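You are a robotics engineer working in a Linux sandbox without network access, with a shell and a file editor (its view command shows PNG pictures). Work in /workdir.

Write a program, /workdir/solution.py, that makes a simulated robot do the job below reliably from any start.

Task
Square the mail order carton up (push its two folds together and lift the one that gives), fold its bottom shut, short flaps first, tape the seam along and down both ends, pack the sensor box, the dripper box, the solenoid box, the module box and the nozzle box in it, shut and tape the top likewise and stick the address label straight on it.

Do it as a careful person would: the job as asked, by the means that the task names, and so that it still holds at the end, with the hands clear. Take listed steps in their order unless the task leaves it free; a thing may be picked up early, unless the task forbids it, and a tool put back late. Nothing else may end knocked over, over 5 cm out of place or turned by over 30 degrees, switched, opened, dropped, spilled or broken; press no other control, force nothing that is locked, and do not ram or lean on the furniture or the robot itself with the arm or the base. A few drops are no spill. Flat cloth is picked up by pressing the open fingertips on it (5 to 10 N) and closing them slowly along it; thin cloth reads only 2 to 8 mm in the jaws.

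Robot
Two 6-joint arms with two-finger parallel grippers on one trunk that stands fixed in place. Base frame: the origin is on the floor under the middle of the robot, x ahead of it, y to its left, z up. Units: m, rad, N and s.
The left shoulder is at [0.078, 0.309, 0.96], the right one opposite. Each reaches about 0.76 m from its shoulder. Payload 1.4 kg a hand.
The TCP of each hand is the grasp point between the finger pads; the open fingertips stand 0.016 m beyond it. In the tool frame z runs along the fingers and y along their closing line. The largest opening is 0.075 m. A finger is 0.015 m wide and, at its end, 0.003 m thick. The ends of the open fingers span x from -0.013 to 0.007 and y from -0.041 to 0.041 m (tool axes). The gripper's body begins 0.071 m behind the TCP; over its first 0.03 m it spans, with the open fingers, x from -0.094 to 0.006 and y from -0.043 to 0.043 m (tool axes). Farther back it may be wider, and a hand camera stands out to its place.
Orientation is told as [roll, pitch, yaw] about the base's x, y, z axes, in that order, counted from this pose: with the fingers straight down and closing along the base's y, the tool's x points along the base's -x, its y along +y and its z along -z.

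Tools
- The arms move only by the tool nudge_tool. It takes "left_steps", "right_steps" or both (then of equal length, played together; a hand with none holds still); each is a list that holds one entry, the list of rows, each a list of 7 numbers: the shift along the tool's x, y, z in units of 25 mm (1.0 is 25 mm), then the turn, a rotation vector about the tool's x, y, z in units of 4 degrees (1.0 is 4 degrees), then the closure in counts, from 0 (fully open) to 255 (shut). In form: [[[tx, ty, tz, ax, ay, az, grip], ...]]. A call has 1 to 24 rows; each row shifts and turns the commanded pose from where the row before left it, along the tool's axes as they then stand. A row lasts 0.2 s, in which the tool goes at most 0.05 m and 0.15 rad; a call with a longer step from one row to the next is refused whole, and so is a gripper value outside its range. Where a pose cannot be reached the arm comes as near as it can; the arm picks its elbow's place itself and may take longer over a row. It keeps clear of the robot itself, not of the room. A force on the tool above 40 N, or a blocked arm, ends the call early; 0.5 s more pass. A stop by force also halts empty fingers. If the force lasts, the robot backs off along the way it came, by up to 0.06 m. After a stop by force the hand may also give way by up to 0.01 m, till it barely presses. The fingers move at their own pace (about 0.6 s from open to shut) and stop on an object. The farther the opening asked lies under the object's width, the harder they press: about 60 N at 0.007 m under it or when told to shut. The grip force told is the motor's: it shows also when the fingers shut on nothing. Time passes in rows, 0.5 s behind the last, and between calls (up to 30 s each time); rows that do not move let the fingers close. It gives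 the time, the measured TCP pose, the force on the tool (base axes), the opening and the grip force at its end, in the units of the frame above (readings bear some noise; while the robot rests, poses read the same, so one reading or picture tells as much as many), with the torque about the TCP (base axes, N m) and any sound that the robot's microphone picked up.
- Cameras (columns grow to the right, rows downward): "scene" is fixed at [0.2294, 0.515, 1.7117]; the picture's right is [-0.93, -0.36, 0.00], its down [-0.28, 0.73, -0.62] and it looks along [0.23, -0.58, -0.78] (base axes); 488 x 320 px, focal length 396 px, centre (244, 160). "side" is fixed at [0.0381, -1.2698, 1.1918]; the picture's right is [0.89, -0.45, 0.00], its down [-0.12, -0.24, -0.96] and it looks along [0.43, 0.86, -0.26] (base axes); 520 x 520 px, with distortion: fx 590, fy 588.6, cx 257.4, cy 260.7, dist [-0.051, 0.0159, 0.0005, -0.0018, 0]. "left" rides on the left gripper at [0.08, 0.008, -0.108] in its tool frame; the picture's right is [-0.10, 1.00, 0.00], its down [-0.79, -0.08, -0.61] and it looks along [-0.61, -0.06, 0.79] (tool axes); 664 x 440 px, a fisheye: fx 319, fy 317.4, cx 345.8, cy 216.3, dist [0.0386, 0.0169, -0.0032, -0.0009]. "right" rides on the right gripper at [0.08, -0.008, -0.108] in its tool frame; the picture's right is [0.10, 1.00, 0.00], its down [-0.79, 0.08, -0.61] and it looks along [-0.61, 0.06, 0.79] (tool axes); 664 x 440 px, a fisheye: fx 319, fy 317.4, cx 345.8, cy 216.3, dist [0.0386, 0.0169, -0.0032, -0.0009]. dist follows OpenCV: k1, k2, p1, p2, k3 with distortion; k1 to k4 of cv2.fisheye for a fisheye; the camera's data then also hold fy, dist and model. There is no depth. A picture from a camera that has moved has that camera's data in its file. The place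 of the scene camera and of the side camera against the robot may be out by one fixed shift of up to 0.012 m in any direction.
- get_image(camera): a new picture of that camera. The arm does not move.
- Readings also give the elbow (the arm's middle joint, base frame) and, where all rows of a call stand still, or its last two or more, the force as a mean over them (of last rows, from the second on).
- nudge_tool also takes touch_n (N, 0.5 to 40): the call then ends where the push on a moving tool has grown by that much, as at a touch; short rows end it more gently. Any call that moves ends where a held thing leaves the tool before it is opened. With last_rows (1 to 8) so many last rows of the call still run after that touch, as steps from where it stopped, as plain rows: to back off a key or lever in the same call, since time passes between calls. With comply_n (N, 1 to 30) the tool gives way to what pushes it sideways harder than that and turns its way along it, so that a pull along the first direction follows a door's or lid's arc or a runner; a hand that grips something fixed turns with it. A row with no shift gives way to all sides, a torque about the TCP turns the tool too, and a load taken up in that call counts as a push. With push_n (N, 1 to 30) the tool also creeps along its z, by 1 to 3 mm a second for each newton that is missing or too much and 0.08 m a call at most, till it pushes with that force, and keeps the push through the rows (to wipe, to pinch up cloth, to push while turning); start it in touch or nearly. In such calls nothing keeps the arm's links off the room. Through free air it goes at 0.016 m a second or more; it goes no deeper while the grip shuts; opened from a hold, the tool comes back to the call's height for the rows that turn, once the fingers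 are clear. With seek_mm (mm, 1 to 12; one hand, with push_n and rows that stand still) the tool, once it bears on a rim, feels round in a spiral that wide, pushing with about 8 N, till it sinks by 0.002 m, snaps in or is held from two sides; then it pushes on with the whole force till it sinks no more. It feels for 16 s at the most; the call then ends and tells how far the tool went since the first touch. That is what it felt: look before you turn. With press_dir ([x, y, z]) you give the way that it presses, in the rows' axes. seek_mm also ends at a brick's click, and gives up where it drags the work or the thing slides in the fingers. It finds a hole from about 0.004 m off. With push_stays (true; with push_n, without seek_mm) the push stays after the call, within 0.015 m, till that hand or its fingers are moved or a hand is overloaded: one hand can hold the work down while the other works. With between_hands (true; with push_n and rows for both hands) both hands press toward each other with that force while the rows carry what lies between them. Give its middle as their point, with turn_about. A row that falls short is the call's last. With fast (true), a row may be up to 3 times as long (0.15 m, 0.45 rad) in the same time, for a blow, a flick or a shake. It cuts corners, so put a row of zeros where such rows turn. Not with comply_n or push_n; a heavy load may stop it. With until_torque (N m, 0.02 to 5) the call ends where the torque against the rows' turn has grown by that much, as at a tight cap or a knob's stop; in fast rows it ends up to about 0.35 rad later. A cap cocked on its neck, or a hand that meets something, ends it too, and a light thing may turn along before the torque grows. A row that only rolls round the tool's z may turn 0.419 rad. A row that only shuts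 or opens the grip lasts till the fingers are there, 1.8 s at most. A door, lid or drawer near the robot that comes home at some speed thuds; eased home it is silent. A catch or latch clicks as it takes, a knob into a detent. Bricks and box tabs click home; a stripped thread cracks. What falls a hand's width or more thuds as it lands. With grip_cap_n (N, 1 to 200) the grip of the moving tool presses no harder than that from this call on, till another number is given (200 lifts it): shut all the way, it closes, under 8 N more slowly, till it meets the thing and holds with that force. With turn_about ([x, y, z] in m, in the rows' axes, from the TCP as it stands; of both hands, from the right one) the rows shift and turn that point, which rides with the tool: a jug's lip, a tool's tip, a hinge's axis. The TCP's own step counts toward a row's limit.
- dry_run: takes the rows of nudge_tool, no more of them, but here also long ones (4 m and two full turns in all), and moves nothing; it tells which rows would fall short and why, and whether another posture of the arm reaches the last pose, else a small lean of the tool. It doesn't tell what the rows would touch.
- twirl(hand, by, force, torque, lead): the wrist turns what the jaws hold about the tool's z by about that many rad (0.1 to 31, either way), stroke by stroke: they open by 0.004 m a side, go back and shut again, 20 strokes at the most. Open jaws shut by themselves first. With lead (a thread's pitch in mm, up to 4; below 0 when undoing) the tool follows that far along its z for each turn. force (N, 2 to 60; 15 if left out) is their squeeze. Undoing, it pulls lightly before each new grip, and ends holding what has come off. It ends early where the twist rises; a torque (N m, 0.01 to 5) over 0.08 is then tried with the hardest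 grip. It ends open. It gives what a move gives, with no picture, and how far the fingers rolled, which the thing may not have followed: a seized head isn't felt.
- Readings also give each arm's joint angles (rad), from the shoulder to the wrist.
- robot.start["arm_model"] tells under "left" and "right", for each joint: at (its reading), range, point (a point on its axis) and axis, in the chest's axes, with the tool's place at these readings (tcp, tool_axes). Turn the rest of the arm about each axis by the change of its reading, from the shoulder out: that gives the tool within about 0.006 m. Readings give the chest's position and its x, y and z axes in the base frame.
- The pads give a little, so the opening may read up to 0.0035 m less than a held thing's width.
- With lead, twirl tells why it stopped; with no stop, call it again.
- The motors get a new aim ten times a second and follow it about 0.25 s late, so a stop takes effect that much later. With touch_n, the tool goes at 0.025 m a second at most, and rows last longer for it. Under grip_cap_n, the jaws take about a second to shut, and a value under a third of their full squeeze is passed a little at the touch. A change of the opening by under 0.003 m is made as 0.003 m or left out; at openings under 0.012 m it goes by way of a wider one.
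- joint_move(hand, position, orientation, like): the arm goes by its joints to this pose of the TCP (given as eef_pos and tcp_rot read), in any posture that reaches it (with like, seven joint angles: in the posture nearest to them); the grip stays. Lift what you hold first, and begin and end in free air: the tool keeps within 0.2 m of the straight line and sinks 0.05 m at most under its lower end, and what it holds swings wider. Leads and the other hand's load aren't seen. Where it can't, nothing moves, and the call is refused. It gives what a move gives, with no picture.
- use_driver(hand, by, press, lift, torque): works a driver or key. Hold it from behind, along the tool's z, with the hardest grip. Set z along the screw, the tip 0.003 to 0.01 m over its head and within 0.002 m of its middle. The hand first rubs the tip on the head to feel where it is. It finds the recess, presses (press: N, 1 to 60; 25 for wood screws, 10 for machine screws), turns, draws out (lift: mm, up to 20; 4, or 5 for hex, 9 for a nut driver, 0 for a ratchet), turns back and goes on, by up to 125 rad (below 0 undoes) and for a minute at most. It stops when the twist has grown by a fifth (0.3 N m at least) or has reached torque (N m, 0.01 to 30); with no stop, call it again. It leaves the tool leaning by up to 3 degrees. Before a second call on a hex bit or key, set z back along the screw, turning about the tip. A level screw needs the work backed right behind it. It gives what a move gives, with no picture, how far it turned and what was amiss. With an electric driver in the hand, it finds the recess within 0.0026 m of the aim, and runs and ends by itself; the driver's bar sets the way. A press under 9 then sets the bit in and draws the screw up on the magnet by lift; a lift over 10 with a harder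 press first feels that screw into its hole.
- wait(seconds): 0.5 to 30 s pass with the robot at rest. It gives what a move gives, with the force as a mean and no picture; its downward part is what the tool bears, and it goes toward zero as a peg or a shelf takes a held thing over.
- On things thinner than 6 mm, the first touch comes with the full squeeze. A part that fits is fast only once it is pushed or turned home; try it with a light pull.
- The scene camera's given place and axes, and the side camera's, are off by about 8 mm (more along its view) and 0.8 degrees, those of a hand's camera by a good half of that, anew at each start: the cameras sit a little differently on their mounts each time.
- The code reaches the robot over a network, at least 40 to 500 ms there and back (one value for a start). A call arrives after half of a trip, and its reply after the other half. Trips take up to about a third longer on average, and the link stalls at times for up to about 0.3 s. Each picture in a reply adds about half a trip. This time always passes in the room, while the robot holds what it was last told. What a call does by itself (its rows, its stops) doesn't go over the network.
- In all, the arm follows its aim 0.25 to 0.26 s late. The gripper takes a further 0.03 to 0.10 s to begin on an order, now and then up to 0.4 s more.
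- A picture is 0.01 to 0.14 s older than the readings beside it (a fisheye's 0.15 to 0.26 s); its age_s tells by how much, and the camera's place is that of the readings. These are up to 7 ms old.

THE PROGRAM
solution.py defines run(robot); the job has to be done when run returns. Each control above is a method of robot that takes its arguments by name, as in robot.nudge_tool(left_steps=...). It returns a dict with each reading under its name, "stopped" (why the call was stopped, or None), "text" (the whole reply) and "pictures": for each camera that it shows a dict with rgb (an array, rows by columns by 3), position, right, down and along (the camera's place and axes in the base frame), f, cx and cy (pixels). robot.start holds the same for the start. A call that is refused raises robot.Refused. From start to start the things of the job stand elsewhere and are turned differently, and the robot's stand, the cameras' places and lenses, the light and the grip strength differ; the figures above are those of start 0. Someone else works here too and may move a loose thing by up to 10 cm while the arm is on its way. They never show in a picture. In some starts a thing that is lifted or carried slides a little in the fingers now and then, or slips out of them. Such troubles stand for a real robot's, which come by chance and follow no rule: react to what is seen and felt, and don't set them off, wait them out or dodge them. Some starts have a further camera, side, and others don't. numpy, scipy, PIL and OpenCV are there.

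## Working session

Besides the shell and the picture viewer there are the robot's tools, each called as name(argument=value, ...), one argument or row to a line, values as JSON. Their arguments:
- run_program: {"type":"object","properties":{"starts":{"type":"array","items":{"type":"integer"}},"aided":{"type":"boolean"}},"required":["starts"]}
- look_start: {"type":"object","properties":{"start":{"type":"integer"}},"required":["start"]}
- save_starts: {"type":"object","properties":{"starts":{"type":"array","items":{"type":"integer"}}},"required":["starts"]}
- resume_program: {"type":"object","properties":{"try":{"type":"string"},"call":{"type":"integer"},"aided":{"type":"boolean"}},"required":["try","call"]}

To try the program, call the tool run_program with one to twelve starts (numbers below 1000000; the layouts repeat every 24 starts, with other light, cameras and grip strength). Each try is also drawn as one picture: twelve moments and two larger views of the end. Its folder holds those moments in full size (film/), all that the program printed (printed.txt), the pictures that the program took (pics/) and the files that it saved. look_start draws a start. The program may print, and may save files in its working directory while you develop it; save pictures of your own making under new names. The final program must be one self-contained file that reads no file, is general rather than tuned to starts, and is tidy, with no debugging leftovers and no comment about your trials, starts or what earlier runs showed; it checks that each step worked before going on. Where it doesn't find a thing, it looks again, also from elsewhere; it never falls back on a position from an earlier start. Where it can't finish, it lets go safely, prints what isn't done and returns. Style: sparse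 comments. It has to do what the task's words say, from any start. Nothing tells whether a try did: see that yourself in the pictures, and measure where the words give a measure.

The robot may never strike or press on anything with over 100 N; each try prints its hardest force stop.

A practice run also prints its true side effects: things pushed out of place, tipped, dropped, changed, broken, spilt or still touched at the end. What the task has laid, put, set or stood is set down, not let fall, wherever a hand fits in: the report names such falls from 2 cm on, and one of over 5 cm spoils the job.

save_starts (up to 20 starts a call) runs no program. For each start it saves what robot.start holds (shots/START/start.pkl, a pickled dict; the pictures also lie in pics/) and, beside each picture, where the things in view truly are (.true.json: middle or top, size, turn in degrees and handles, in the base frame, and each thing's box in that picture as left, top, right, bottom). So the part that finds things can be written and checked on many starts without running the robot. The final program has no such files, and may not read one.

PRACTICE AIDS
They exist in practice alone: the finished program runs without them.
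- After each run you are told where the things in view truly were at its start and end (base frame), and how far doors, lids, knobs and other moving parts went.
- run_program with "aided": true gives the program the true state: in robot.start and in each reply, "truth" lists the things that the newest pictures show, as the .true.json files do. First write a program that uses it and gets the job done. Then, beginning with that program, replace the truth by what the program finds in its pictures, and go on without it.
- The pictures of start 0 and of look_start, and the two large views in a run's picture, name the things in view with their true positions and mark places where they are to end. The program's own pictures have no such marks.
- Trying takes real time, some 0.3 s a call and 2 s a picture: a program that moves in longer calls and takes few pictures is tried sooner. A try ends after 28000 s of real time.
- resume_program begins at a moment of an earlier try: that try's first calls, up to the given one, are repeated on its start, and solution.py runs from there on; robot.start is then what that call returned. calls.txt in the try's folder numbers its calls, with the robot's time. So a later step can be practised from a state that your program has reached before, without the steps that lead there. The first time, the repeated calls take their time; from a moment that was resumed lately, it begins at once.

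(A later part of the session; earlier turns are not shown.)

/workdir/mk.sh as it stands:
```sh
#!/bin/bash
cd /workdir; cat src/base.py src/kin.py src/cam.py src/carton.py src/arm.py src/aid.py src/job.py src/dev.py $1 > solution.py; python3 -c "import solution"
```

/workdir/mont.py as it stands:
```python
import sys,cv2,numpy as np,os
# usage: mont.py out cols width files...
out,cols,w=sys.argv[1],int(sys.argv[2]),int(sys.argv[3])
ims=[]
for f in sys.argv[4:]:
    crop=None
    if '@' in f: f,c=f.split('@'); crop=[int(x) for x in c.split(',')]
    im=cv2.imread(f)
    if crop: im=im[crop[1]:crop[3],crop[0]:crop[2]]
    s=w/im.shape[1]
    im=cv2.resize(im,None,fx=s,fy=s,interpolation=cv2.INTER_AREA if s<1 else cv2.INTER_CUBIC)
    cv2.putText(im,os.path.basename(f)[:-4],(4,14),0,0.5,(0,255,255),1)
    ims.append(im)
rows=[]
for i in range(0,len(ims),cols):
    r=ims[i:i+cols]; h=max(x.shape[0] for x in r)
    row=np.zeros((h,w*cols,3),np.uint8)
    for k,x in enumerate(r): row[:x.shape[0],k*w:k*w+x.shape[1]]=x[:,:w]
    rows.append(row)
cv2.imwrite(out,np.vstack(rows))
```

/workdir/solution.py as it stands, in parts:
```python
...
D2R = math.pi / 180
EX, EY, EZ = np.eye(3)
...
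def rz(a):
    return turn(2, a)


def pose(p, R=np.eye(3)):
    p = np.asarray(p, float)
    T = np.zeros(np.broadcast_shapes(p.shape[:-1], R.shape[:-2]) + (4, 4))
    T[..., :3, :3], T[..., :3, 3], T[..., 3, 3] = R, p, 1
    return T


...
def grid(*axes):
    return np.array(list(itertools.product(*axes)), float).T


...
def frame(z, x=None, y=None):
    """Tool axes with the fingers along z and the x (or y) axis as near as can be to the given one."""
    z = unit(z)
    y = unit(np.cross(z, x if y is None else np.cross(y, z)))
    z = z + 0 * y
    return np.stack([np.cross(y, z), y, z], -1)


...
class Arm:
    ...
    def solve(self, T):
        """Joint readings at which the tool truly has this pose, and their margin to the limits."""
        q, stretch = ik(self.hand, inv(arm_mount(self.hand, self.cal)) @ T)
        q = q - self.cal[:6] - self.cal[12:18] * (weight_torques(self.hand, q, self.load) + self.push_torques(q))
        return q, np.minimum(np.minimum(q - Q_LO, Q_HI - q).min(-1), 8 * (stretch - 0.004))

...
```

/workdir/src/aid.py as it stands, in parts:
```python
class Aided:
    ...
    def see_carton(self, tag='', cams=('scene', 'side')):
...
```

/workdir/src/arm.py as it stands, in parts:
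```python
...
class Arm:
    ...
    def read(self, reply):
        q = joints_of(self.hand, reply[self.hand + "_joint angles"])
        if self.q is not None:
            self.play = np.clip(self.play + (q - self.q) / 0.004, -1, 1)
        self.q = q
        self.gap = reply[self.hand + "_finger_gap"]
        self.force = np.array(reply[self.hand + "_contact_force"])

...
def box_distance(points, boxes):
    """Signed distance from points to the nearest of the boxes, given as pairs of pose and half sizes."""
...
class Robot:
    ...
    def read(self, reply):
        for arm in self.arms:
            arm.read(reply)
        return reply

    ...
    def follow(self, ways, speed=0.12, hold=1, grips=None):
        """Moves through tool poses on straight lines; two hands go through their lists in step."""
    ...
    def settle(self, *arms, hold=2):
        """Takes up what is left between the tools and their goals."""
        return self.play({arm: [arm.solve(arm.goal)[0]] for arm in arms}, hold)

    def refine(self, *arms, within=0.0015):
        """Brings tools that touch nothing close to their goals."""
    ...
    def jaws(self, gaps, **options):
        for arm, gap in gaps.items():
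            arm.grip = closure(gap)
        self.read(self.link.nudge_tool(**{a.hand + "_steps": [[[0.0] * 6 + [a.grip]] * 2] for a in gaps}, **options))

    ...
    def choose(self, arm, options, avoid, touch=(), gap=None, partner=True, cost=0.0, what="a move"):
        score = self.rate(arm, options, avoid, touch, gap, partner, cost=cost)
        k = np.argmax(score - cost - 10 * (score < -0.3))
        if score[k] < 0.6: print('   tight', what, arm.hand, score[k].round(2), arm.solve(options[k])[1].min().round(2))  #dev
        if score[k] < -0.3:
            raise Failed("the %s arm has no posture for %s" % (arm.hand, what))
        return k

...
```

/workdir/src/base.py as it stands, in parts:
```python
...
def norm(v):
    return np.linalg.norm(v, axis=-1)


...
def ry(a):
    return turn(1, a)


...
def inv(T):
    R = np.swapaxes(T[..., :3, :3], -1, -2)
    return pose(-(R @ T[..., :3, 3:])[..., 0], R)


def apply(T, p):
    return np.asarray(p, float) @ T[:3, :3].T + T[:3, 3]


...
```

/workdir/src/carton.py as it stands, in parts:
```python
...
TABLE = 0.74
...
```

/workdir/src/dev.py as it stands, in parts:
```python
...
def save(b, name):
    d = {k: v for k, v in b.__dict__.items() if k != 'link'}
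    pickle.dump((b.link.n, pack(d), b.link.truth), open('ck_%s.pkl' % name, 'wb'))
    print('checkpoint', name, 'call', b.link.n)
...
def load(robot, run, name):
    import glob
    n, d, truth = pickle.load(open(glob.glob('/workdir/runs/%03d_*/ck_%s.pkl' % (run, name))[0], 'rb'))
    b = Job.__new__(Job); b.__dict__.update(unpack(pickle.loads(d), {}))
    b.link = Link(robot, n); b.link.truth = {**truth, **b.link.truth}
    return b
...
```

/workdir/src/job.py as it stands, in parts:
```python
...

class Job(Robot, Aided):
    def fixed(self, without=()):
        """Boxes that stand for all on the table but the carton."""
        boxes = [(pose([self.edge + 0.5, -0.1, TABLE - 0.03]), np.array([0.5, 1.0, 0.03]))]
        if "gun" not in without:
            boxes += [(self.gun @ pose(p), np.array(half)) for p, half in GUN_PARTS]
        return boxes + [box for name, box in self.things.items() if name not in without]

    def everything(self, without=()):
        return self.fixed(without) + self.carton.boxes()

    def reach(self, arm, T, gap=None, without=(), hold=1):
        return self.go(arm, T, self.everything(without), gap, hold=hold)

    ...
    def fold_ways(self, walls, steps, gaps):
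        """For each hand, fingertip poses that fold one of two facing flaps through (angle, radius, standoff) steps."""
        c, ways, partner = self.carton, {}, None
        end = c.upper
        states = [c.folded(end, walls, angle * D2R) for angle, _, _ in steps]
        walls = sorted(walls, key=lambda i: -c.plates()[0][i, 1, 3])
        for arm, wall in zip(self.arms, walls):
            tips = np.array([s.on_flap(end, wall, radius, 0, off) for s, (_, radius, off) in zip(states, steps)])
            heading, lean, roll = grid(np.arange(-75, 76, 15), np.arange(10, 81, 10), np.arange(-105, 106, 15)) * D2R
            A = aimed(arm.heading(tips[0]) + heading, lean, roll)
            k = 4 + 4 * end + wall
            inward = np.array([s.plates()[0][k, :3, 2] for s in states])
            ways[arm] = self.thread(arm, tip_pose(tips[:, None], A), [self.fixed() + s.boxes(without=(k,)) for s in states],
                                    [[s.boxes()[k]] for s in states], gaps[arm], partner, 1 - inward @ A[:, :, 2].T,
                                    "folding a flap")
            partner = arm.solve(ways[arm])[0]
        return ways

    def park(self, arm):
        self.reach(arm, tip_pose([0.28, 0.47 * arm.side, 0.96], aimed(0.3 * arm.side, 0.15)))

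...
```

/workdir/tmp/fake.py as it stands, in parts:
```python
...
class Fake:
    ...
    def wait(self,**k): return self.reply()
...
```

resume_program(
  try="026_start0",
  call=35,
  aided=true,
)

```text
start 0: the program ran to its end; ended at 113 s after 26 calls; force stops 0; side effects: none; picture: runs/027_start0/film.png
truly, at the start (base frame, m): mail order carton middle [0.53, -0.195, 0.742], turned -90.0 degrees; sensor box middle [0.725, -0.097, 0.76], turned -152.0 degrees; mail order carton inside top [0.485, -0.195, 0.828], turned -90.0 degrees; dripper box middle [0.408, 0.034, 0.757], turned 169.0 degrees; solenoid box middle [0.668, 0.163, 0.76], turned 23.0 degrees; module box middle [0.424, 0.176, 0.756], turned -95.0 degrees; nozzle box middle [0.62, -0.018, 0.755], turned 13.0 degrees; address label middle [0.705, 0.045, 0.815], turned -90.0 degrees; mail order carton front bottom flap middle [0.436, -0.195, 0.742], turned to 0.0 degrees (shut 90.0, open 0.0); mail order carton left bottom flap middle [0.44, -0.16, 0.749], turned to 0.0 degrees (shut 90.0, open 0.0); mail order carton back bottom flap middle [0.436, -0.365, 0.752], turned to 0.0 degrees (shut 90.0, open 0.0); mail order carton left wall middle [0.53, -0.16, 0.749], turned to 2.0 degrees (shut 90.0, open 0.0); mail order carton right bottom flap middle [0.44, -0.4, 0.745], turned to -0.0 degrees (shut 90.0, open 0.0); mail order carton back wall middle [0.53, -0.365, 0.752], turned to 178.0 degrees (shut 90.0, open 0.0); mail order carton right wall middle [0.53, -0.4, 0.745], turned to 2.0 degrees (shut 90.0, open 0.0); mail order carton left top flap middle [0.62, -0.16, 0.749], turned to 0.0 degrees (shut 90.0, open 0.0)
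truly, at the end (base frame, m): mail order carton middle [0.396, -0.182, 0.876], turned -62.0 degrees; sensor box middle [0.725, -0.097, 0.76], turned -152.0 degrees; mail order carton inside top [0.473, -0.141, 0.921], turned -62.0 degrees; dripper box middle [0.408, 0.034, 0.757], turned 169.0 degrees; solenoid box middle [0.668, 0.163, 0.76], turned 23.0 degrees; module box middle [0.424, 0.176, 0.756], turned -95.0 degrees; nozzle box middle [0.62, -0.012, 0.755], turned 7.0 degrees; address label middle [0.705, 0.045, 0.815], turned -90.0 degrees; mail order carton right bottom flap middle [0.513, -0.213, 0.933], turned to 76.5 degrees (shut 90.0, open 0.0); mail order carton left bottom flap middle [0.435, -0.074, 0.935], turned to 74.6 degrees (shut 90.0, open 0.0); mail order carton left wall middle [0.417, -0.036, 0.876], turned to 87.7 degrees (shut 90.0, open 0.0); mail order carton right wall middle [0.532, -0.251, 0.876], turned to 87.7 degrees (shut 90.0, open 0.0); mail order carton front bottom flap middle [0.395, -0.183, 0.97], turned to -1.4 degrees (shut 90.0, open 0.0); mail order carton back bottom flap middle [0.553, -0.105, 0.97], turned to -1.4 degrees (shut 90.0, open 0.0); mail order carton back wall middle [0.552, -0.106, 0.876], turned to 92.3 degrees (shut 90.0, open 0.0); mail order carton left top flap middle [0.417, -0.037, 0.787], turned to 1.2 degrees (shut 90.0, open 0.0)
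truly, parts that move: mail order carton front bottom flap turns from 90 (shut) to 0 (open) degrees: 0 at the start, -3.2 to 0.1 on the way, -1.4 at the end; mail order carton left bottom flap turns from 90 (shut) to 0 (open) degrees: 0 at the start, 0 to 125.1 on the way, 74.6 at the end; mail order carton back bottom flap turns from 90 (shut) to 0 (open) degrees: 0 at the start, -3 to 0.4 on the way, -1.4 at the end; mail order carton left wall turns from 90 (shut) to 0 (open) degrees: 2 at the start, 2 to 92.3 on the way, 87.7 at the end; mail order carton right bottom flap turns from 90 (shut) to 0 (open) degrees: -0 at the start, -0 to 127.7 on the way, 76.5 at the end; mail order carton back wall turns from 90 (shut) to 0 (open) degrees: 178 at the start, 45 to 178 on the way, 92.3 at the end; mail order carton right wall turns from 90 (shut) to 0 (open) degrees: 2 at the start, 2 to 135 on the way, 87.7 at the end; mail order carton left top flap turns from 90 (shut) to 0 (open) degrees: 0 at the start, 0 to 1.2 on the way, 1.2 at the end
[42 88s] f0 mid [ 0.47  -0.139  0.876] X [-0. -0. -1.] Y [-0.45  0.89 -0.  ] shear 86 flaps [ 0  0 -1  0] [0 0 0 0]
[45 91s] f3 mid [ 0.472 -0.143  0.876] X [ 0.  0. -1.] Y [-0.47  0.88  0.  ] shear 86 flaps [ 0 12 -1 11] [0 0 0 1]
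      l err mm [-7. 14. -1.] deg [2. 2. 1.] F [-7.9  7.3 -3.5] gap 0.0
      r err mm [ 11. -13.   3.] deg [-2. -2. -2.] F [-6.6 -2.  -2.8] gap 0.0
[48 93s] f4 mid [ 0.472 -0.143  0.876] X [-0.  0. -1.] Y [-0.47  0.88  0.  ] shear 86 flaps [ 0 31 -1 35] [0 0 0 1]
      l err mm [-2. 11.  6.] deg [1. 1. 1.] F [-9.3  9.1 -1.9] gap 0.0
      r err mm [ 14. -16.   6.] deg [-2. -3. -2.] F [ 1.7 -2.9  3.2] gap 0.0
[51 96s] f6 mid [ 0.474 -0.143  0.876] X [-0.  0. -1.] Y [-0.48  0.88  0.  ] shear 86 flaps [-3 65 -3 66] [0 0 0 1]
      l err mm [ 1.  5. 26.] deg [-1. -1.  1.] F [-6.   7.9  4.3] gap 0.0
      r err mm [11. -9. 27.] deg [-1. -4. -1.] F [ 4.8 -2.6  6. ] gap 0.0
[54 99s] f8 mid [ 0.474 -0.144  0.876] X [ 0. -0. -1.] Y [-0.47  0.88 -0.  ] shear 88 flaps [ -1 127  -1 124] [0 0 0 1]
      l err mm [  7. -14.  16.] deg [-4. -3. -0.] F [-0.8  0.1  3.8] gap 0.0
      r err mm [ 0. 10.  9.] deg [ 3. -0.  0.] F [-1.6  1.9  4. ] gap 0.0
[57 106s] held mid [ 0.474 -0.144  0.876] X [ 0. -0. -1.] Y [-0.47  0.88 -0.  ] shear 88 flaps [ -1 128  -1 125] [0 0 0 1]
[61 113s] back mid [ 0.474 -0.144  0.876] X [-0.  0. -1.] Y [-0.47  0.88  0.  ] shear 88 flaps [-1 76 -1 75] [0 0 0 1]
checkpoint short call 61
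```

```bash
cd /workdir
cat tmp/fake.py tmp/t.py; cat > tmp/tp.py <<'E'
import sys; sys.path.insert(0,'/workdir')
from solution import *
R=Arm('right'); L=Arm('left')
ROLLER=np.array([0.143,-0.051,0])
def gunpose(c,psi,s,z,beta):
    sv=rz(psi)[:,0]
    gx=-EZ*math.cos(beta)+sv*math.sin(beta); gy=-sv*math.cos(beta)-EZ*math.sin(beta)
    A=np.stack([gx,gy,np.cross(gx,gy)],1)
    return pose(np.array(c)+sv*s+EZ*z-A@ROLLER,A)
def grasp(g,flip,x=-0.07):
    return pose([x,-0.017,0],frame([math.sin(g),0,-math.cos(g)],y=flip*EY))
path=[(-0.155,-0.05,-15),(-0.135,0.011,-15),(0,0.011,-30),(0.135,0.011,-50),(0.135,-0.05,-50),(0.135,-0.05,-15),(0.15,0.05,-30)]
for arm in (R,L):
  for flip in (1,-1):
    for g in (0,15,30,45,60):
        out=[]
        for top in (0.931,0.8445):
            best=[]
            for x,y,psi in grid(np.arange(0.44,0.6,0.04),np.arange(-0.3,0.11,0.05),np.arange(45,226,15)).T:
                T=np.array([gunpose([x,y,top],psi*D2R,s,z,b*D2R) for s,z,b in path])@grasp(g*D2R,flip)
                best.append((arm.solve(T)[1].min(),x,y,psi))
            best.sort(reverse=True)
            ok=np.array([b for b in best if b[0]>0.2])
            out.append('m%.2f @(%.2f,%.2f,%d) n=%d'%(*best[0],len(ok))+(' psi %d-%d'%(ok[:,3].min(),ok[:,3].max()) if len(ok) else ''))
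        print(arm.hand,flip,g,' | '.join(out))
E
python3 tmp/tp.py
```

```text
# offline stand-in: ideal arms, truth follows the program's own belief
exec(open('/workdir/solution.py').read())
class Fake:
    class Refused(Exception): pass
    def __init__(self,s=0):
        self.start=pickle.load(open(f'/workdir/shots/{s}/start.pkl','rb'))
        self.start['truth']=sum((json.load(open(f))['things'] for f in glob.glob(f'/workdir/shots/{s}/pics/*.true.json')),[])
        self.q={h:joints_of(h,self.start[h+'_joint angles']) for h in SIDE}; self.gap={h:0.075 for h in SIDE}; self.rows=0
    def reply(self):
        r={'stopped':None,'text':''}
        for h,q in self.q.items():
            s=-SIDE[h]; r[h+'_joint angles']=[s*q[0],q[1],0,q[2]+math.pi/2,q[3]+math.pi/2,s*q[4]+math.pi/2,s*q[5]]
            r[h+'_finger_gap']=self.gap[h]; r[h+'_contact_force']=[0,0,0]
        return r
    def joint_move(self,**k): return self.reply()
    def wait(self,**k): return self.reply()
    def nudge_tool(self,**k):
        for h in SIDE:
            if h+'_steps' in k:
                T=fk(h,self.q[h])
                for r in k[h+'_steps'][0]: T=T@pose(np.array(r[:3])*0.025,rotv(np.array(r[3:6])*4*D2R)); self.gap[h]=0.075*(1-r[6]/255)
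                self.q[h]=ik(h,T)[0]; n=len(k[h+'_steps'][0])
        self.rows+=n
        return self.reply()
import json,glob
exec(open('/workdir/tmp/fake.py').read())
def see(self,tag='',cams=()):
    c=self.carton
    if tag=='square': c.shear=90*D2R
    if tag=='stands': c.T=pose([0.475,-0.15,0.877],rz(0.45)@ry(math.pi/2))@inv(c.middle)@c.T
Job.see_carton=see
def errs(b): print(b.left.q,b.right.q)
os.chdir('/workdir/tmp'); t=time.time(); f=Fake(); run(f); print(time.time()-t,f.rows)
right 1 0 m-0.43 @(0.52,-0.25,165) n=0 | m-0.38 @(0.52,-0.25,165) n=0
right 1 15 m0.03 @(0.44,-0.20,165) n=0 | m0.08 @(0.44,-0.15,180) n=0
right 1 30 m-0.00 @(0.44,-0.20,165) n=0 | m0.09 @(0.44,-0.25,165) n=0
right 1 45 m-0.23 @(0.48,-0.30,150) n=0 | m-0.06 @(0.48,-0.25,165) n=0
right 1 60 m-0.48 @(0.44,-0.15,180) n=0 | m-0.13 @(0.48,-0.25,165) n=0
right -1 0 m0.81 @(0.56,-0.20,105) n=139 psi 60-180 | m0.70 @(0.48,0.10,135) n=114 psi 60-165
right -1 15 m0.74 @(0.52,-0.20,120) n=93 psi 75-165 | m0.82 @(0.52,-0.00,135) n=117 psi 75-165
right -1 30 m0.52 @(0.44,-0.30,120) n=28 psi 105-150 | m0.67 @(0.44,-0.05,150) n=80 psi 90-165
right -1 45 m0.18 @(0.44,-0.25,120) n=0 | m0.53 @(0.44,-0.25,135) n=35 psi 105-150
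right -1 60 m-0.25 @(0.44,-0.25,135) n=0 | m0.26 @(0.44,-0.25,135) n=4 psi 120-135
left 1 0 m-0.58 @(0.44,-0.00,120) n=0 | m-0.56 @(0.44,-0.00,120) n=0
left 1 15 m-0.19 @(0.44,0.10,120) n=0 | m-0.12 @(0.44,0.05,120) n=0
left 1 30 m-0.09 @(0.44,0.10,120) n=0 | m-0.08 @(0.44,0.05,120) n=0
left 1 45 m-0.24 @(0.44,0.10,120) n=0 | m-0.11 @(0.44,0.05,120) n=0
left 1 60 m-0.56 @(0.48,0.10,120) n=0 | m-0.23 @(0.44,0.05,120) n=0
left -1 0 m0.79 @(0.48,-0.00,60) n=70 psi 45-105 | m0.67 @(0.56,-0.05,60) n=74 psi 45-90
left -1 15 m0.74 @(0.44,0.05,75) n=32 psi 60-105 | m0.80 @(0.52,0.05,75) n=65 psi 45-105
left -1 30 m0.38 @(0.44,0.10,75) n=6 psi 75-90 | m0.68 @(0.48,0.10,90) n=33 psi 60-105
left -1 45 m-0.04 @(0.44,0.10,90) n=0 | m0.46 @(0.44,0.10,90) n=8 psi 75-105
left -1 60 m-0.40 @(0.44,0.10,90) n=0 | m0.10 @(0.44,0.10,90) n=0
```

```bash
cd /workdir && python3 - <<'E'
import json,glob
for s in range(24):
    for f in sorted(glob.glob(f'shots/{s}/pics/*.true.json')):
        for t in json.load(open(f))['things']:
            if 'gun' in t['name'] or 'tape' in t['name']: print(s,f[-20:],t['name'],t.get('centre'),t.get('yaw'),t.get('size'))
E
grep -l "tape gun" runs/*/printed.txt; python3 mont.py tmp/m.png 2 600 tmp/gleft.png tmp/gright.png
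```

```text
runs/008_start0/printed.txt
runs/009_start0/printed.txt
runs/012_start0/printed.txt
```

View /workdir/tmp/m.png

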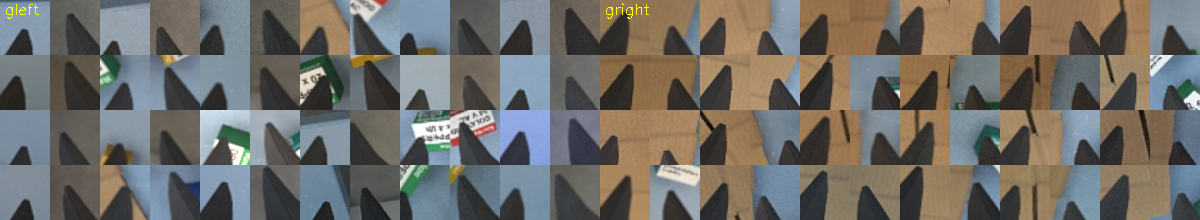

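```bash
cd /workdir && grep "tape gun" runs/009_start0/printed.txt | cut -c1-330 | head -3; cat >> src/job.py <<'E'

    def gun_ways(self, gun, grasp):
        T = gun @ grasp
        return np.stack([pose(0.02 * EZ) @ T @ pose([0, 0, -0.05]), T, pose(0.04 * EZ) @ T], -3)

    def take_gun(self, grasp):
        R = self.right
        way = self.gun_ways(self.gun, grasp)
        self.reach(R, way[0], 0.07)
        self.refine(R, within=0.003)
        self.follow({R: way[1]}, 0.06)
        self.refine(R, within=0.003)
        self.jaws({R: 0}, grip_cap_n=200)
        self.grasp = grasp
        R.load = (0.45, apply(inv(grasp), [0, 0.01, 0.01]))
        R.held = np.c_[apply(inv(grasp), GUN_BALLS[:, :3]), GUN_BALLS[:, 3]]
        self.follow({R: way[2]}, 0.06)
        self.gun = None

    def put_gun(self, gun):
        R = self.right
        way = self.gun_ways(gun, self.grasp)
        self.reach(R, way[2])
        self.refine(R, within=0.003)
        self.follow({R: way[1]}, 0.04)
        R.load = R.held = None
        self.settle(R)
        self.gun = gun
        self.jaws({R: 0.07})
        self.follow({R: way[0]}, 0.08)

    def stage_gun(self):
        R = self.right
        x, y, yaw, tilt = grid(np.arange(0.42, 0.6, 0.02), np.arange(-0.68, -0.4, 0.02), np.arange(30, 121, 10) * D2R,
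                               np.arange(0, 46, 15) * D2R)
        spots = pose(np.c_[x, y, 0 * x + GUN_HIGH], rz(yaw))
        grasp = gun_grasp(tilt, 1)
        ways = np.concatenate([self.gun_ways(self.gun, grasp), self.gun_ways(spots, grasp), self.gun_ways(spots, gun_grasp(0.1, -1))], 1)
        balls = GUN_BALLS[:, :3] @ np.swapaxes(spots[:, :3, :3], 1, 2) + spots[:, None, :3, 3]
        room = (box_distance(balls, self.everything(("gun", "table"))) - GUN_BALLS[:, 3]).min(-1)
        cost = 20.0 * (room < 0.08) + 20.0 * (balls[..., 0].min(-1) < self.edge + 0.03) + norm(spots[:, :3, 3] - self.gun[:3, 3])
        k = self.choose(R, ways, self.everything(("gun", "table")), partner=False, cost=cost, what="turning the tape gun")
        print('stage', x[k], y[k], yaw[k] / D2R, tilt[k] / D2R, R.solve(ways[k])[1])  #dev
        self.take_gun(grasp[k])
        self.put_gun(spots[k])
E
python3 - <<'E'
s=open('/workdir/src/job.py').read()
s=s.replace('''

class Job(''','''GUN_BALLS = np.array([[0.04 + 0.03 * math.cos(a), 0.007 + 0.03 * math.sin(a), 0, 0.03] for a in np.arange(6) * math.pi / 3]
                     + [[0.138, -0.044, z, 0.018] for z in (-0.012, 0.012)] + [[0.105, -0.03, 0, 0.026]]
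                     + [[x, -0.017, 0, 0.017] for x in (-0.14, -0.11, -0.08, -0.05, -0.02)])
GUN_HIGH = TABLE + 0.029
ROLLER, ROLLER_R = np.array([0.143, -0.051, 0]), 0.011


def gun_grasp(tilt, flip):
    return pose([-0.07, -0.017, 0], frame(ry(-np.asarray(tilt, float)) @ -EZ, y=flip * EY))


class Job(''')
s=s.replace('''        boxes = [(pose([self.edge + 0.5, -0.1, TABLE - 0.03]), np.array([0.5, 1.0, 0.03]))]
        if "gun" not in without:''','''        boxes = [(pose([self.edge + 0.5, -0.1, TABLE - 0.03]), np.array([0.5, 1.0, 0.03]))] * ("table" not in without)
        if "gun" not in without and self.gun is not None:''')
open('/workdir/src/job.py','w').write(s)
E
cat > exp15.py <<'E'
def gunpos(b,cam='right'):
    r=b.link.get_image(camera=cam); b.np=getattr(b,'np',0)+1; cv2.imwrite('g%d.png'%b.np,r['pictures'][cam]['rgb'][...,::-1])
    for t in r['truth']:
        if 'tape' in t['name']: print('  ',t['name'],t['centre'],t.get('yaw'),t.get('size'))
def run(robot):
    b=load(robot,27,'short'); L,R=b.arms
    b.follow({a:pose(0.03*EZ)@a.goal for a in b.arms},0.08)
    steps=[(0,0.07,0.025),(0,0.07,0),(25,0.07,0),(50,0.07,0),(75,0.068,0),(100,0.065,0),(112,0.065,0)]
    w=b.fold_ways((0,2),steps,{L:0,R:0})
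    for a in b.arms: b.reach(a,w[a][0],0)
    b.refine(L,R,within=0.003)
    for i,j in ((1,4),(4,7)):
        b.follow({a:w[a][i:j] for a in b.arms},0.06,hold=2); b.see_carton('f%d'%j); errs(b)
    b.link.wait(seconds=6)
    b.follow({a:w[a][5:1:-1] for a in b.arms},0.08,hold=2); b.see_carton('back')
    b.park(L)
    save(b,'long')
    b.stage_gun(); gunpos(b); print(b.gun[:3,3])
    b.take_gun(gun_grasp(0.1,-1)); gunpos(b); errs(b); b.see_carton('gun')
    save(b,'gun')
E
./mk.sh exp15.py; cat > tmp/t.py <<'E'
exec(open('/workdir/tmp/fake.py').read())
Job.see_carton=lambda *a,**k:None
def errs(b): print(b.left.q,b.right.q)
def gunpos(*a): pass
def pics(*a,**k): pass
_load=load
def load(robot,run,name):
    b=_load(robot,run,name)
    for a in b.arms: robot.q[a.hand]=a.q_cmd.copy(); robot.gap[a.hand]=a.gap
    return b
os.chdir('/workdir/tmp'); t=time.time(); f=Fake(); run(f); print(time.time()-t,f.rows)
E
python3 tmp/t.py
```

```text
{'name': 'red tape gun', 'centre': [0.515, -0.56, 0.805], 'size': [0.307, 0.125, 0.058], 'yaw': 9.0, 'tilt': 7, 'foot_top_z': [0.757, 0.854], 'handles': [[0.426, -0.591, 0.814]]} [-0.759  0.693  0.049 -1.191 -0.527 -0.761] [-0.752  0.626  0.056 -1.218 -0.559 -0.74 ]
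{'name': 'red tape gun', 'centre': [0.39, -0.298, 0.899], 'size': [0.307, 0.125, 0.058], 'yaw': 39.0, 'tilt': 5, 'foot_top_z': [0.855, 0.942], 'handles': [[0.328, -0.37, 0.905]]} [[-0.61  -0.625  0.488  0.346]
   tight folding a flap left 0.28
[-0.577  0.888 -0.712 -1.079  0.729 -0.189] [ 0.273 -0.126  0.605 -1.373 -0.025  0.771]
[-0.824  0.925 -0.726 -0.942 -0.097 -0.063] [ 0.28   0.008  0.78  -1.679 -0.018  0.777]
checkpoint long call 72
stage 0.5 -0.58 29.999999999999996 45.0 [0.602 0.532 0.496 0.403 0.471 0.431 0.244 0.248 0.247]
[ 0.5   -0.58   0.769]
[ 0.649 -0.024  0.247 -0.425  0.049  0.419] [-0.819  0.966 -0.538 -0.523 -0.129  1.814]
checkpoint gun call 93
1.5407118797302246 240
```

resume_program(
  try="027_start0",
  call=61,
  aided=true,
)

```text
start 0: the program ran to its end; ended at 189 s after 40 calls; force stops 0; side effects: order gun is still touched; picture: runs/028_start0/film.png
truly, at the start (base frame, m): mail order carton middle [0.53, -0.195, 0.742], turned -90.0 degrees; sensor box middle [0.725, -0.097, 0.76], turned -152.0 degrees; mail order carton inside top [0.485, -0.195, 0.828], turned -90.0 degrees; dripper box middle [0.408, 0.034, 0.757], turned 169.0 degrees; solenoid box middle [0.668, 0.163, 0.76], turned 23.0 degrees; module box middle [0.424, 0.176, 0.756], turned -95.0 degrees; nozzle box middle [0.62, -0.018, 0.755], turned 13.0 degrees; address label middle [0.705, 0.045, 0.815], turned -90.0 degrees; mail order carton front bottom flap middle [0.436, -0.195, 0.742], turned to 0.0 degrees (shut 90.0, open 0.0); mail order carton left bottom flap middle [0.44, -0.16, 0.749], turned to 0.0 degrees (shut 90.0, open 0.0); mail order carton back bottom flap middle [0.436, -0.365, 0.752], turned to 0.0 degrees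 (shut 90.0, open 0.0); mail order carton left wall middle [0.53, -0.16, 0.749], turned to 2.0 degrees (shut 90.0, open 0.0); mail order carton right bottom flap middle [0.44, -0.4, 0.745], turned to -0.0 degrees (shut 90.0, open 0.0); mail order carton back wall middle [0.53, -0.365, 0.752], turned to 178.0 degrees (shut 90.0, open 0.0); mail order carton right wall middle [0.53, -0.4, 0.745], turned to 2.0 degrees (shut 90.0, open 0.0); mail order carton left top flap middle [0.62, -0.16, 0.749], turned to 0.0 degrees (shut 90.0, open 0.0)
truly, at the end (base frame, m): mail order carton middle [0.425, -0.178, 0.876], turned -57.0 degrees; sensor box middle [0.725, -0.097, 0.76], turned -152.0 degrees; mail order carton inside top [0.497, -0.13, 0.921], turned -57.0 degrees; dripper box middle [0.408, 0.034, 0.757], turned 169.0 degrees; solenoid box middle [0.668, 0.163, 0.76], turned 23.0 degrees; module box middle [0.424, 0.176, 0.756], turned -95.0 degrees; nozzle box middle [0.62, -0.012, 0.755], turned 7.0 degrees; address label middle [0.705, 0.045, 0.815], turned -90.0 degrees; red tape gun middle [0.5, -0.58, 0.808], turned 31.0 degrees; mail order carton right top flap middle [0.565, -0.232, 0.786], turned to 0.9 degrees (shut 90.0, open 0.0); mail order carton right wall middle [0.566, -0.233, 0.876], turned to 88.6 degrees (shut 90.0, open 0.0)
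truly, parts that move: mail order carton front bottom flap turns from 90 (shut) to 0 (open) degrees: 0 at the start, -3.2 to 8.5 on the way, 1.4 at the end; mail order carton left bottom flap turns from 90 (shut) to 0 (open) degrees: 0 at the start, 0 to 125.1 on the way, 74.4 at the end; mail order carton back bottom flap turns from 90 (shut) to 0 (open) degrees: 0 at the start, -3 to 11.3 on the way, 1.2 at the end; mail order carton left wall turns from 90 (shut) to 0 (open) degrees: 2 at the start, 2 to 89.8 on the way, 88.7 at the end; mail order carton right bottom flap turns from 90 (shut) to 0 (open) degrees: -0 at the start, -0 to 127.7 on the way, 76.4 at the end; mail order carton back wall turns from 90 (shut) to 0 (open) degrees: 178 at the start, 90.2 to 178 on the way, 91.3 at the end; mail order carton right wall turns from 90 (shut) to 0 (open) degrees: 2 at the start, 2 to 89.8 on the way, 88.6 at the end; mail order carton left top flap turns from 90 (shut) to 0 (open) degrees: 0 at the start, 0 to 1.2 on the way, 0.4 at the end
   tight folding a flap left 0.28
[69 128s] f4 mid [ 0.496 -0.135  0.876] X [-0.  0. -1.] Y [-0.47  0.88  0.  ] shear 90 flaps [ 8 76 10 75] [-2  0  0  1]
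      l err mm [56. 31. 14.] deg [-0. -8.  8.] F [-1.9  9.3 -1.3] gap 0.0
      r err mm [-25. -15. -22.] deg [-3.  7. -1.] F [-11.4  -6.2   0.5] gap 0.0
[72 133s] f7 mid [ 0.526 -0.128  0.874] X [ 0.02  0.01 -1.  ] Y [-0.49  0.87 -0.  ] shear 90 flaps [ 2 77 10 75] [-20   0   0   1]
      l err mm [103.  60.  82.] deg [ -4. -18.  14.] F [11.7 10.9 11.6] gap 0.0
      r err mm [-11. -10.  10.] deg [-1.  1. -1.] F [-18.5  -9.1  20. ] gap 0.0
[76 144s] back mid [ 0.472 -0.148  0.894] X [-0.17 -0.06 -0.98] Y [-0.46  0.89  0.02] shear 90 flaps [ 2 79 11 77] [-6  0  0  1]
checkpoint long call 77
stage 0.5 -0.58 29.999999999999996 45.0 [0.602 0.532 0.496 0.403 0.471 0.431 0.244 0.248 0.247]
   red tape gun [0.499, -0.579, 0.769] 31.0 [0.307, 0.125, 0.058]
[ 0.5   -0.58   0.769]
   red tape gun [0.501, -0.58, 0.808] 31.0 [0.307, 0.125, 0.058]
      l err mm [-1. -6.  2.] deg [-0. -0.  0.] F [3.7 1.6 1.4] gap 0.0
      r err mm [ 1. -3.  2.] deg [-0. -0. -0.] F [ 2.  -2.3 -6.5] gap 0.0217
[101 189s] gun mid [ 0.498 -0.132  0.876] X [-0.  0. -1.] Y [-0.55  0.83  0.  ] shear 89 flaps [ 2 79 11 77] [-6  1  0  1]
checkpoint gun call 101
```

```bash
cd /workdir
cat > exp15.py <<'E'
def run(robot):
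    b=load(robot,26,'up'); L,R=b.arms
    steps=[(0,0.07,0.025),(0,0.07,0),(22,0.07,0),(45,0.07,0),(68,0.068,0),(90,0.068,0),(115,0.066,0),(135,0.066,0),(150,0.066,0),(165,0.066,0)]
    w=b.fold_ways((1,3),steps,{L:0,R:0})
    for a in b.arms: b.reach(a,w[a][0],0)
    b.refine(L,R,within=0.003)
    for i,j in ((1,8),(8,9),(9,10)):
        b.follow({a:w[a][i:j] for a in b.arms},0.06,hold=2); b.see_carton('f%d'%j); errs(b)
    b.link.wait(seconds=12); b.see_carton('held')
    b.follow({a:w[a][8:2:-1] for a in b.arms},0.08,hold=2); b.see_carton('back')
    b.follow({a:pose(0.03*EZ)@a.goal for a in b.arms},0.08)
    save(b,'short')
    steps=[(0,0.07,0.025),(0,0.07,0),(25,0.07,0),(50,0.07,0),(75,0.068,0),(100,0.065,0),(112,0.065,0)]
    w=b.fold_ways((0,2),steps,{L:0,R:0})
    for a in b.arms: b.reach(a,w[a][0],0)
    b.refine(L,R,within=0.003)
    for i,j in ((1,4),(4,7)):
        b.follow({a:w[a][i:j] for a in b.arms},0.06,hold=2); b.see_carton('l%d'%j); errs(b)
    b.link.wait(seconds=10)
    b.follow({a:w[a][5:1:-1] for a in b.arms},0.08,hold=2); b.see_carton('lback')
    b.park(L)
    save(b,'long')
E
./mk.sh exp15.py; python3 tmp/t.py
```

```text
   tight folding a flap left 0.27
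   tight folding a flap right 0.51
[-0.836  0.899 -0.71  -0.594 -0.023  0.225] [ 0.177  0.678 -0.323 -0.503 -0.303 -1.151]
[-0.889  0.936 -0.725 -0.542 -0.204  0.197] [ 0.225  0.727 -0.363 -0.489 -0.114 -1.118]
[-0.902  0.952 -0.707 -0.494 -0.27   0.183] [ 0.239  0.659 -0.229 -0.638  0.007 -1.109]
checkpoint short call 47
[-0.604  0.759 -0.514 -1.107  0.442 -1.105] [ 0.227 -0.075  0.526 -1.31  -0.282  0.28 ]
[-0.82   0.836 -0.553 -0.994 -0.257 -1.05 ] [ 0.134  0.155  0.579 -1.473 -0.535  0.262]
checkpoint long call 56
2.318885326385498 217
```

resume_program(
  try="026_start0",
  call=35,
  aided=true,
)

```text
start 0: the program ran to its end; ended at 159 s after 36 calls; force stops 0; side effects: none; picture: runs/029_start0/film.png
truly, at the start (base frame, m): mail order carton middle [0.53, -0.195, 0.742], turned -90.0 degrees; sensor box middle [0.725, -0.097, 0.76], turned -152.0 degrees; mail order carton inside top [0.485, -0.195, 0.828], turned -90.0 degrees; dripper box middle [0.408, 0.034, 0.757], turned 169.0 degrees; solenoid box middle [0.668, 0.163, 0.76], turned 23.0 degrees; module box middle [0.424, 0.176, 0.756], turned -95.0 degrees; nozzle box middle [0.62, -0.018, 0.755], turned 13.0 degrees; address label middle [0.705, 0.045, 0.815], turned -90.0 degrees; mail order carton front bottom flap middle [0.436, -0.195, 0.742], turned to 0.0 degrees (shut 90.0, open 0.0); mail order carton left bottom flap middle [0.44, -0.16, 0.749], turned to 0.0 degrees (shut 90.0, open 0.0); mail order carton back bottom flap middle [0.436, -0.365, 0.752], turned to 0.0 degrees (shut 90.0, open 0.0); mail order carton left wall middle [0.53, -0.16, 0.749], turned to 2.0 degrees (shut 90.0, open 0.0); mail order carton right bottom flap middle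 [0.44, -0.4, 0.745], turned to -0.0 degrees (shut 90.0, open 0.0); mail order carton back wall middle [0.53, -0.365, 0.752], turned to 178.0 degrees (shut 90.0, open 0.0); mail order carton right wall middle [0.53, -0.4, 0.745], turned to 2.0 degrees (shut 90.0, open 0.0); mail order carton left top flap middle [0.62, -0.16, 0.749], turned to 0.0 degrees (shut 90.0, open 0.0)
truly, at the end (base frame, m): mail order carton middle [0.465, -0.093, 0.876], turned -69.0 degrees; sensor box middle [0.725, -0.097, 0.76], turned -152.0 degrees; mail order carton inside top [0.546, -0.062, 0.921], turned -69.0 degrees; dripper box middle [0.407, 0.05, 0.757], turned -173.0 degrees; solenoid box middle [0.668, 0.163, 0.76], turned 23.0 degrees; module box middle [0.424, 0.176, 0.756], turned -95.0 degrees; nozzle box middle [0.648, 0.011, 0.755], turned 7.0 degrees; address label middle [0.705, 0.045, 0.815], turned -90.0 degrees; mail order carton front bottom flap middle [0.466, -0.093, 0.97], turned to 1.2 degrees (shut 90.0, open 0.0); mail order carton right bottom flap middle [0.576, -0.136, 0.922], turned to 92.0 degrees (shut 90.0, open 0.0); mail order carton right wall middle [0.591, -0.177, 0.876], turned to 88.7 degrees (shut 90.0, open 0.0); mail order carton left bottom flap middle [0.517, 0.01, 0.916], turned to 99.0 degrees (shut 90.0, open 0.0); mail order carton back bottom flap middle [0.602, -0.043, 0.96], turned to 40.1 degrees (shut 90.0, open 0.0); mail order carton front top flap middle [0.465, -0.093, 0.783], turned to -0.5 degrees (shut 90.0, open 0.0); mail order carton left wall middle [0.503, 0.05, 0.876], turned to 88.7 degrees (shut 90.0, open 0.0); mail order carton right top flap middle [0.59, -0.177, 0.787], turned to 0.0 degrees (shut 90.0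, open 0.0)
truly, parts that move: mail order carton front bottom flap turns from 90 (shut) to 0 (open) degrees: 0 at the start, -1.5 to 8.8 on the way, 1.2 at the end; mail order carton left bottom flap turns from 90 (shut) to 0 (open) degrees: 0 at the start, 0 to 162.6 on the way, 99 at the end; mail order carton back bottom flap turns from 90 (shut) to 0 (open) degrees: 0 at the start, -1.5 to 69.7 on the way, 40.1 at the end; mail order carton left wall turns from 90 (shut) to 0 (open) degrees: 2 at the start, 2 to 88.7 on the way, 88.7 at the end; mail order carton right bottom flap turns from 90 (shut) to 0 (open) degrees: -0 at the start, -0 to 151.9 on the way, 92 at the end; mail order carton back wall turns from 90 (shut) to 0 (open) degrees: 178 at the start, 92.1 to 178 on the way, 92.1 at the end; mail order carton right wall turns from 90 (shut) to 0 (open) degrees: 2 at the start, 2 to 88.7 on the way, 88.7 at the end; mail order carton left top flap turns from 90 (shut) to 0 (open) degrees: 0 at the start, 0 to 1.2 on the way, 1.2 at the end
   tight folding a flap left 0.27
   tight folding a flap right 0.51
[43 95s] f8 mid [ 0.476 -0.146  0.876] X [ 0.  0. -1.] Y [-0.48  0.88 -0.  ] shear 88 flaps [ -2 127  -2 115] [0 0 0 1]
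      l err mm [ 11. -15.  24.] deg [-4. -3. -0.] F [-3.2  5.6  1.9] gap 0.0
      r err mm [-1.  8.  6.] deg [2. 0. 0.] F [-9.3 -0.7  1.1] gap 0.0
[46 98s] f9 mid [ 0.476 -0.146  0.876] X [ 0. -0. -1.] Y [-0.48  0.88 -0.  ] shear 88 flaps [ -2 140  -2 129] [0 0 0 1]
      l err mm [ 12. -18.  23.] deg [-5. -4. -0.] F [-4.2  6.   0.7] gap 0.0
      r err mm [-2.  9.  4.] deg [2. 0. 0.] F [-7.9 -1.9  0.1] gap 0.0
[49 99s] f10 mid [ 0.476 -0.146  0.876] X [-0. -0. -1.] Y [-0.48  0.88 -0.  ] shear 88 flaps [ -2 152  -2 158] [0 0 0 1]
      l err mm [  9. -14.   7.] deg [-4. -2. -0.] F [ 0.3 -1.5  2.3] gap 0.0
      r err mm [-4. 12.  3.] deg [2. 1. 0.] F [6.9 3.1 0.8] gap 0.0
[52 112s] held mid [ 0.476 -0.146  0.876] X [-0. -0. -1.] Y [-0.48  0.88 -0.  ] shear 88 flaps [ -2 152  -2 163] [0 0 0 1]
[55 118s] back mid [ 0.475 -0.146  0.876] X [-0. -0. -1.] Y [-0.48  0.88 -0.  ] shear 88 flaps [ -2  93  -2 100] [0 0 0 1]
checkpoint short call 56
[62 133s] l4 mid [ 0.494 -0.138  0.876] X [-0. -0. -1.] Y [-0.45  0.89  0.  ] shear 88 flaps [ 9 93 17 99] [-2  0  0  1]
      l err mm [51. 25. 10.] deg [-0. -6.  8.] F [-0.4  7.1  0.7] gap 0.0
      r err mm [-33.  -9. -26.] deg [-2. 10.  0.] F [-12.7  -5.7   0.4] gap 0.0
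[65 137s] l7 mid [ 0.548 -0.113  0.876] X [-0. -0. -1.] Y [-0.53  0.85  0.  ] shear 88 flaps [ 8 93 69 99] [-2  0  0  1]
      l err mm [11. -3. 27.] deg [-3. -3. -0.] F [ 0.7 -0.4  5.9] gap 0.0
      r err mm [12. -2. 15.] deg [ 1. -3. -0.] F [-1.8 -1.3  7.2] gap 0.0
[69 151s] lback mid [ 0.553 -0.11   0.876] X [-0.  0. -1.] Y [-0.56  0.83  0.  ] shear 88 flaps [ 1 93 46 99] [-1  0  0  1]
checkpoint long call 71
```

```bash
cd /workdir/runs/029_start0 && python3 ../../mont.py ../../tmp/m.png 3 400 back_side.png@40,60,420,430 l4_side.png@40,60,420,430 l7_side.png@40,60,420,430 back_scene.png@130,10,400,260 l4_scene.png@130,10,400,260 l7_scene.png@130,10,400,260
```

```text
(no output)
```

View /workdir/tmp/m.png

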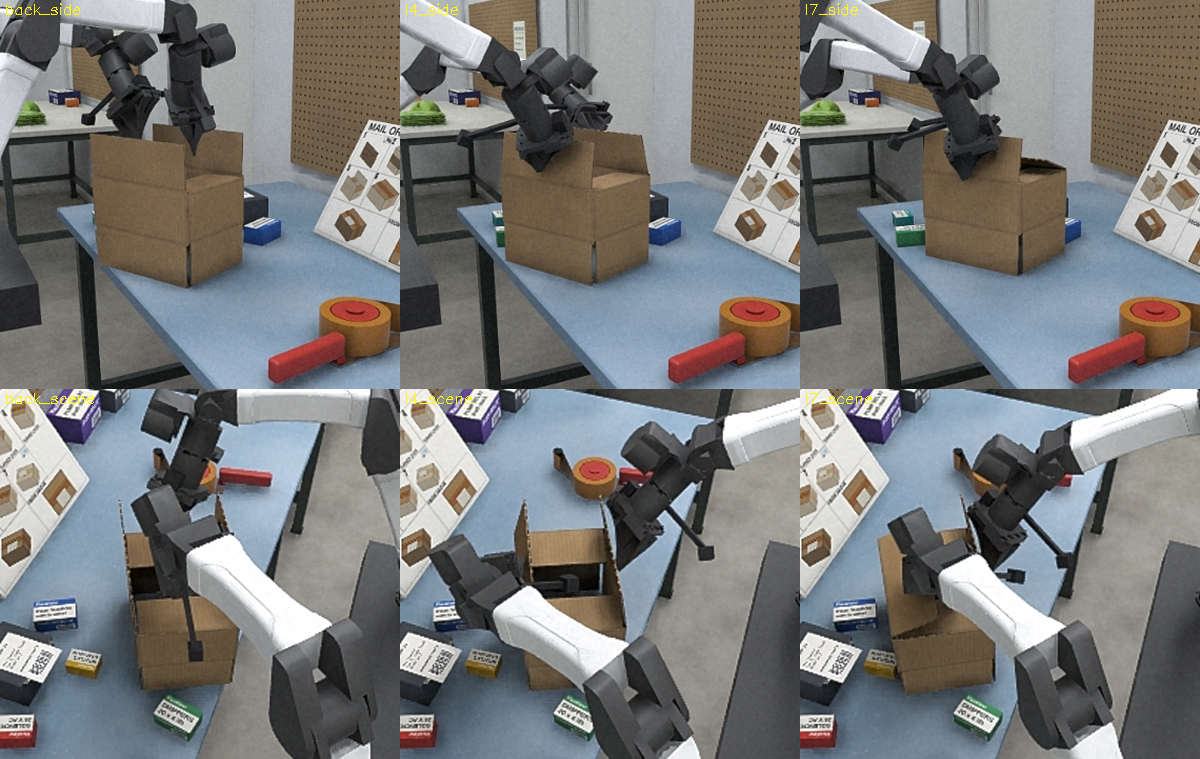

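```bash
cd /workdir
python3 - <<'E'
s=open('/workdir/src/job.py').read()
s=s.replace('''        c, ways, partner = self.carton, {}, None
''','''        c, ways, normals, partner = self.carton, {}, {}, None
''')
s=s.replace('''            partner = arm.solve(ways[arm])[0]
        return ways
''','''            partner, normals[arm] = arm.solve(ways[arm])[0], inward
        return ways, normals

    def fold(self, walls, last, force):
        steps = [(0, 0.072, 0.025), (0, 0.072, 0)] + [(a, 0.072, 0) for a in np.linspace(0, last, round(last / 18) + 1)[1:]]
        ways, normals = self.fold_ways(walls, steps, dict.fromkeys(self.arms, 0))
        for arm in self.arms:
            self.reach(arm, ways[arm][0], 0)
        self.refine(*self.arms, within=0.003)
        for k in range(1, len(steps)):
            for arm in self.arms:
                arm.push = normals[arm][k] * force * (0.4 if k == 1 else 1)
            self.follow({arm: ways[arm][k] for arm in self.arms}, 0.06)
            lag = np.mean([(apply(arm.goal, arm.point) - arm.tip) @ normals[arm][k] for arm in self.arms])
            if k > 1:
                force = np.clip(force + 150 * lag, 1, 12)
            print('  step', steps[k][0], 'lag %.0f force %.1f' % (lag * 1e3, force))  #dev
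            if k % 2: self.see_carton('fold%d' % k)  #dev
        self.link.wait(seconds=7)
        for arm in self.arms:
            arm.push = None
        back = [k for k in range(len(steps) - 1, 1, -1) if steps[k][0] > 0.3 * last]
        self.follow({arm: [*ways[arm][back], pose(0.04 * EZ) @ ways[arm][back[-1]]] for arm in self.arms}, 0.1)
        self.see_carton('folded')
''')
open('/workdir/src/job.py','w').write(s)
E
cat > exp15.py <<'E'
def run(robot):
    b=load(robot,29,'short'); L,R=b.arms
    b.fold((0,2),90,5.0)
    b.park(L)
    save(b,'long')
    b.stage_gun(); b.take_gun(gun_grasp(0.1,-1))
    b.see_carton('gun'); save(b,'gun')
E
./mk.sh exp15.py; python3 tmp/t.py | tail -4
```

```text
checkpoint long call 71
stage 0.5 -0.58 29.999999999999996 45.0 [0.602 0.532 0.496 0.403 0.471 0.431 0.244 0.248 0.247]
checkpoint gun call 93
1.4168336391448975 228
```

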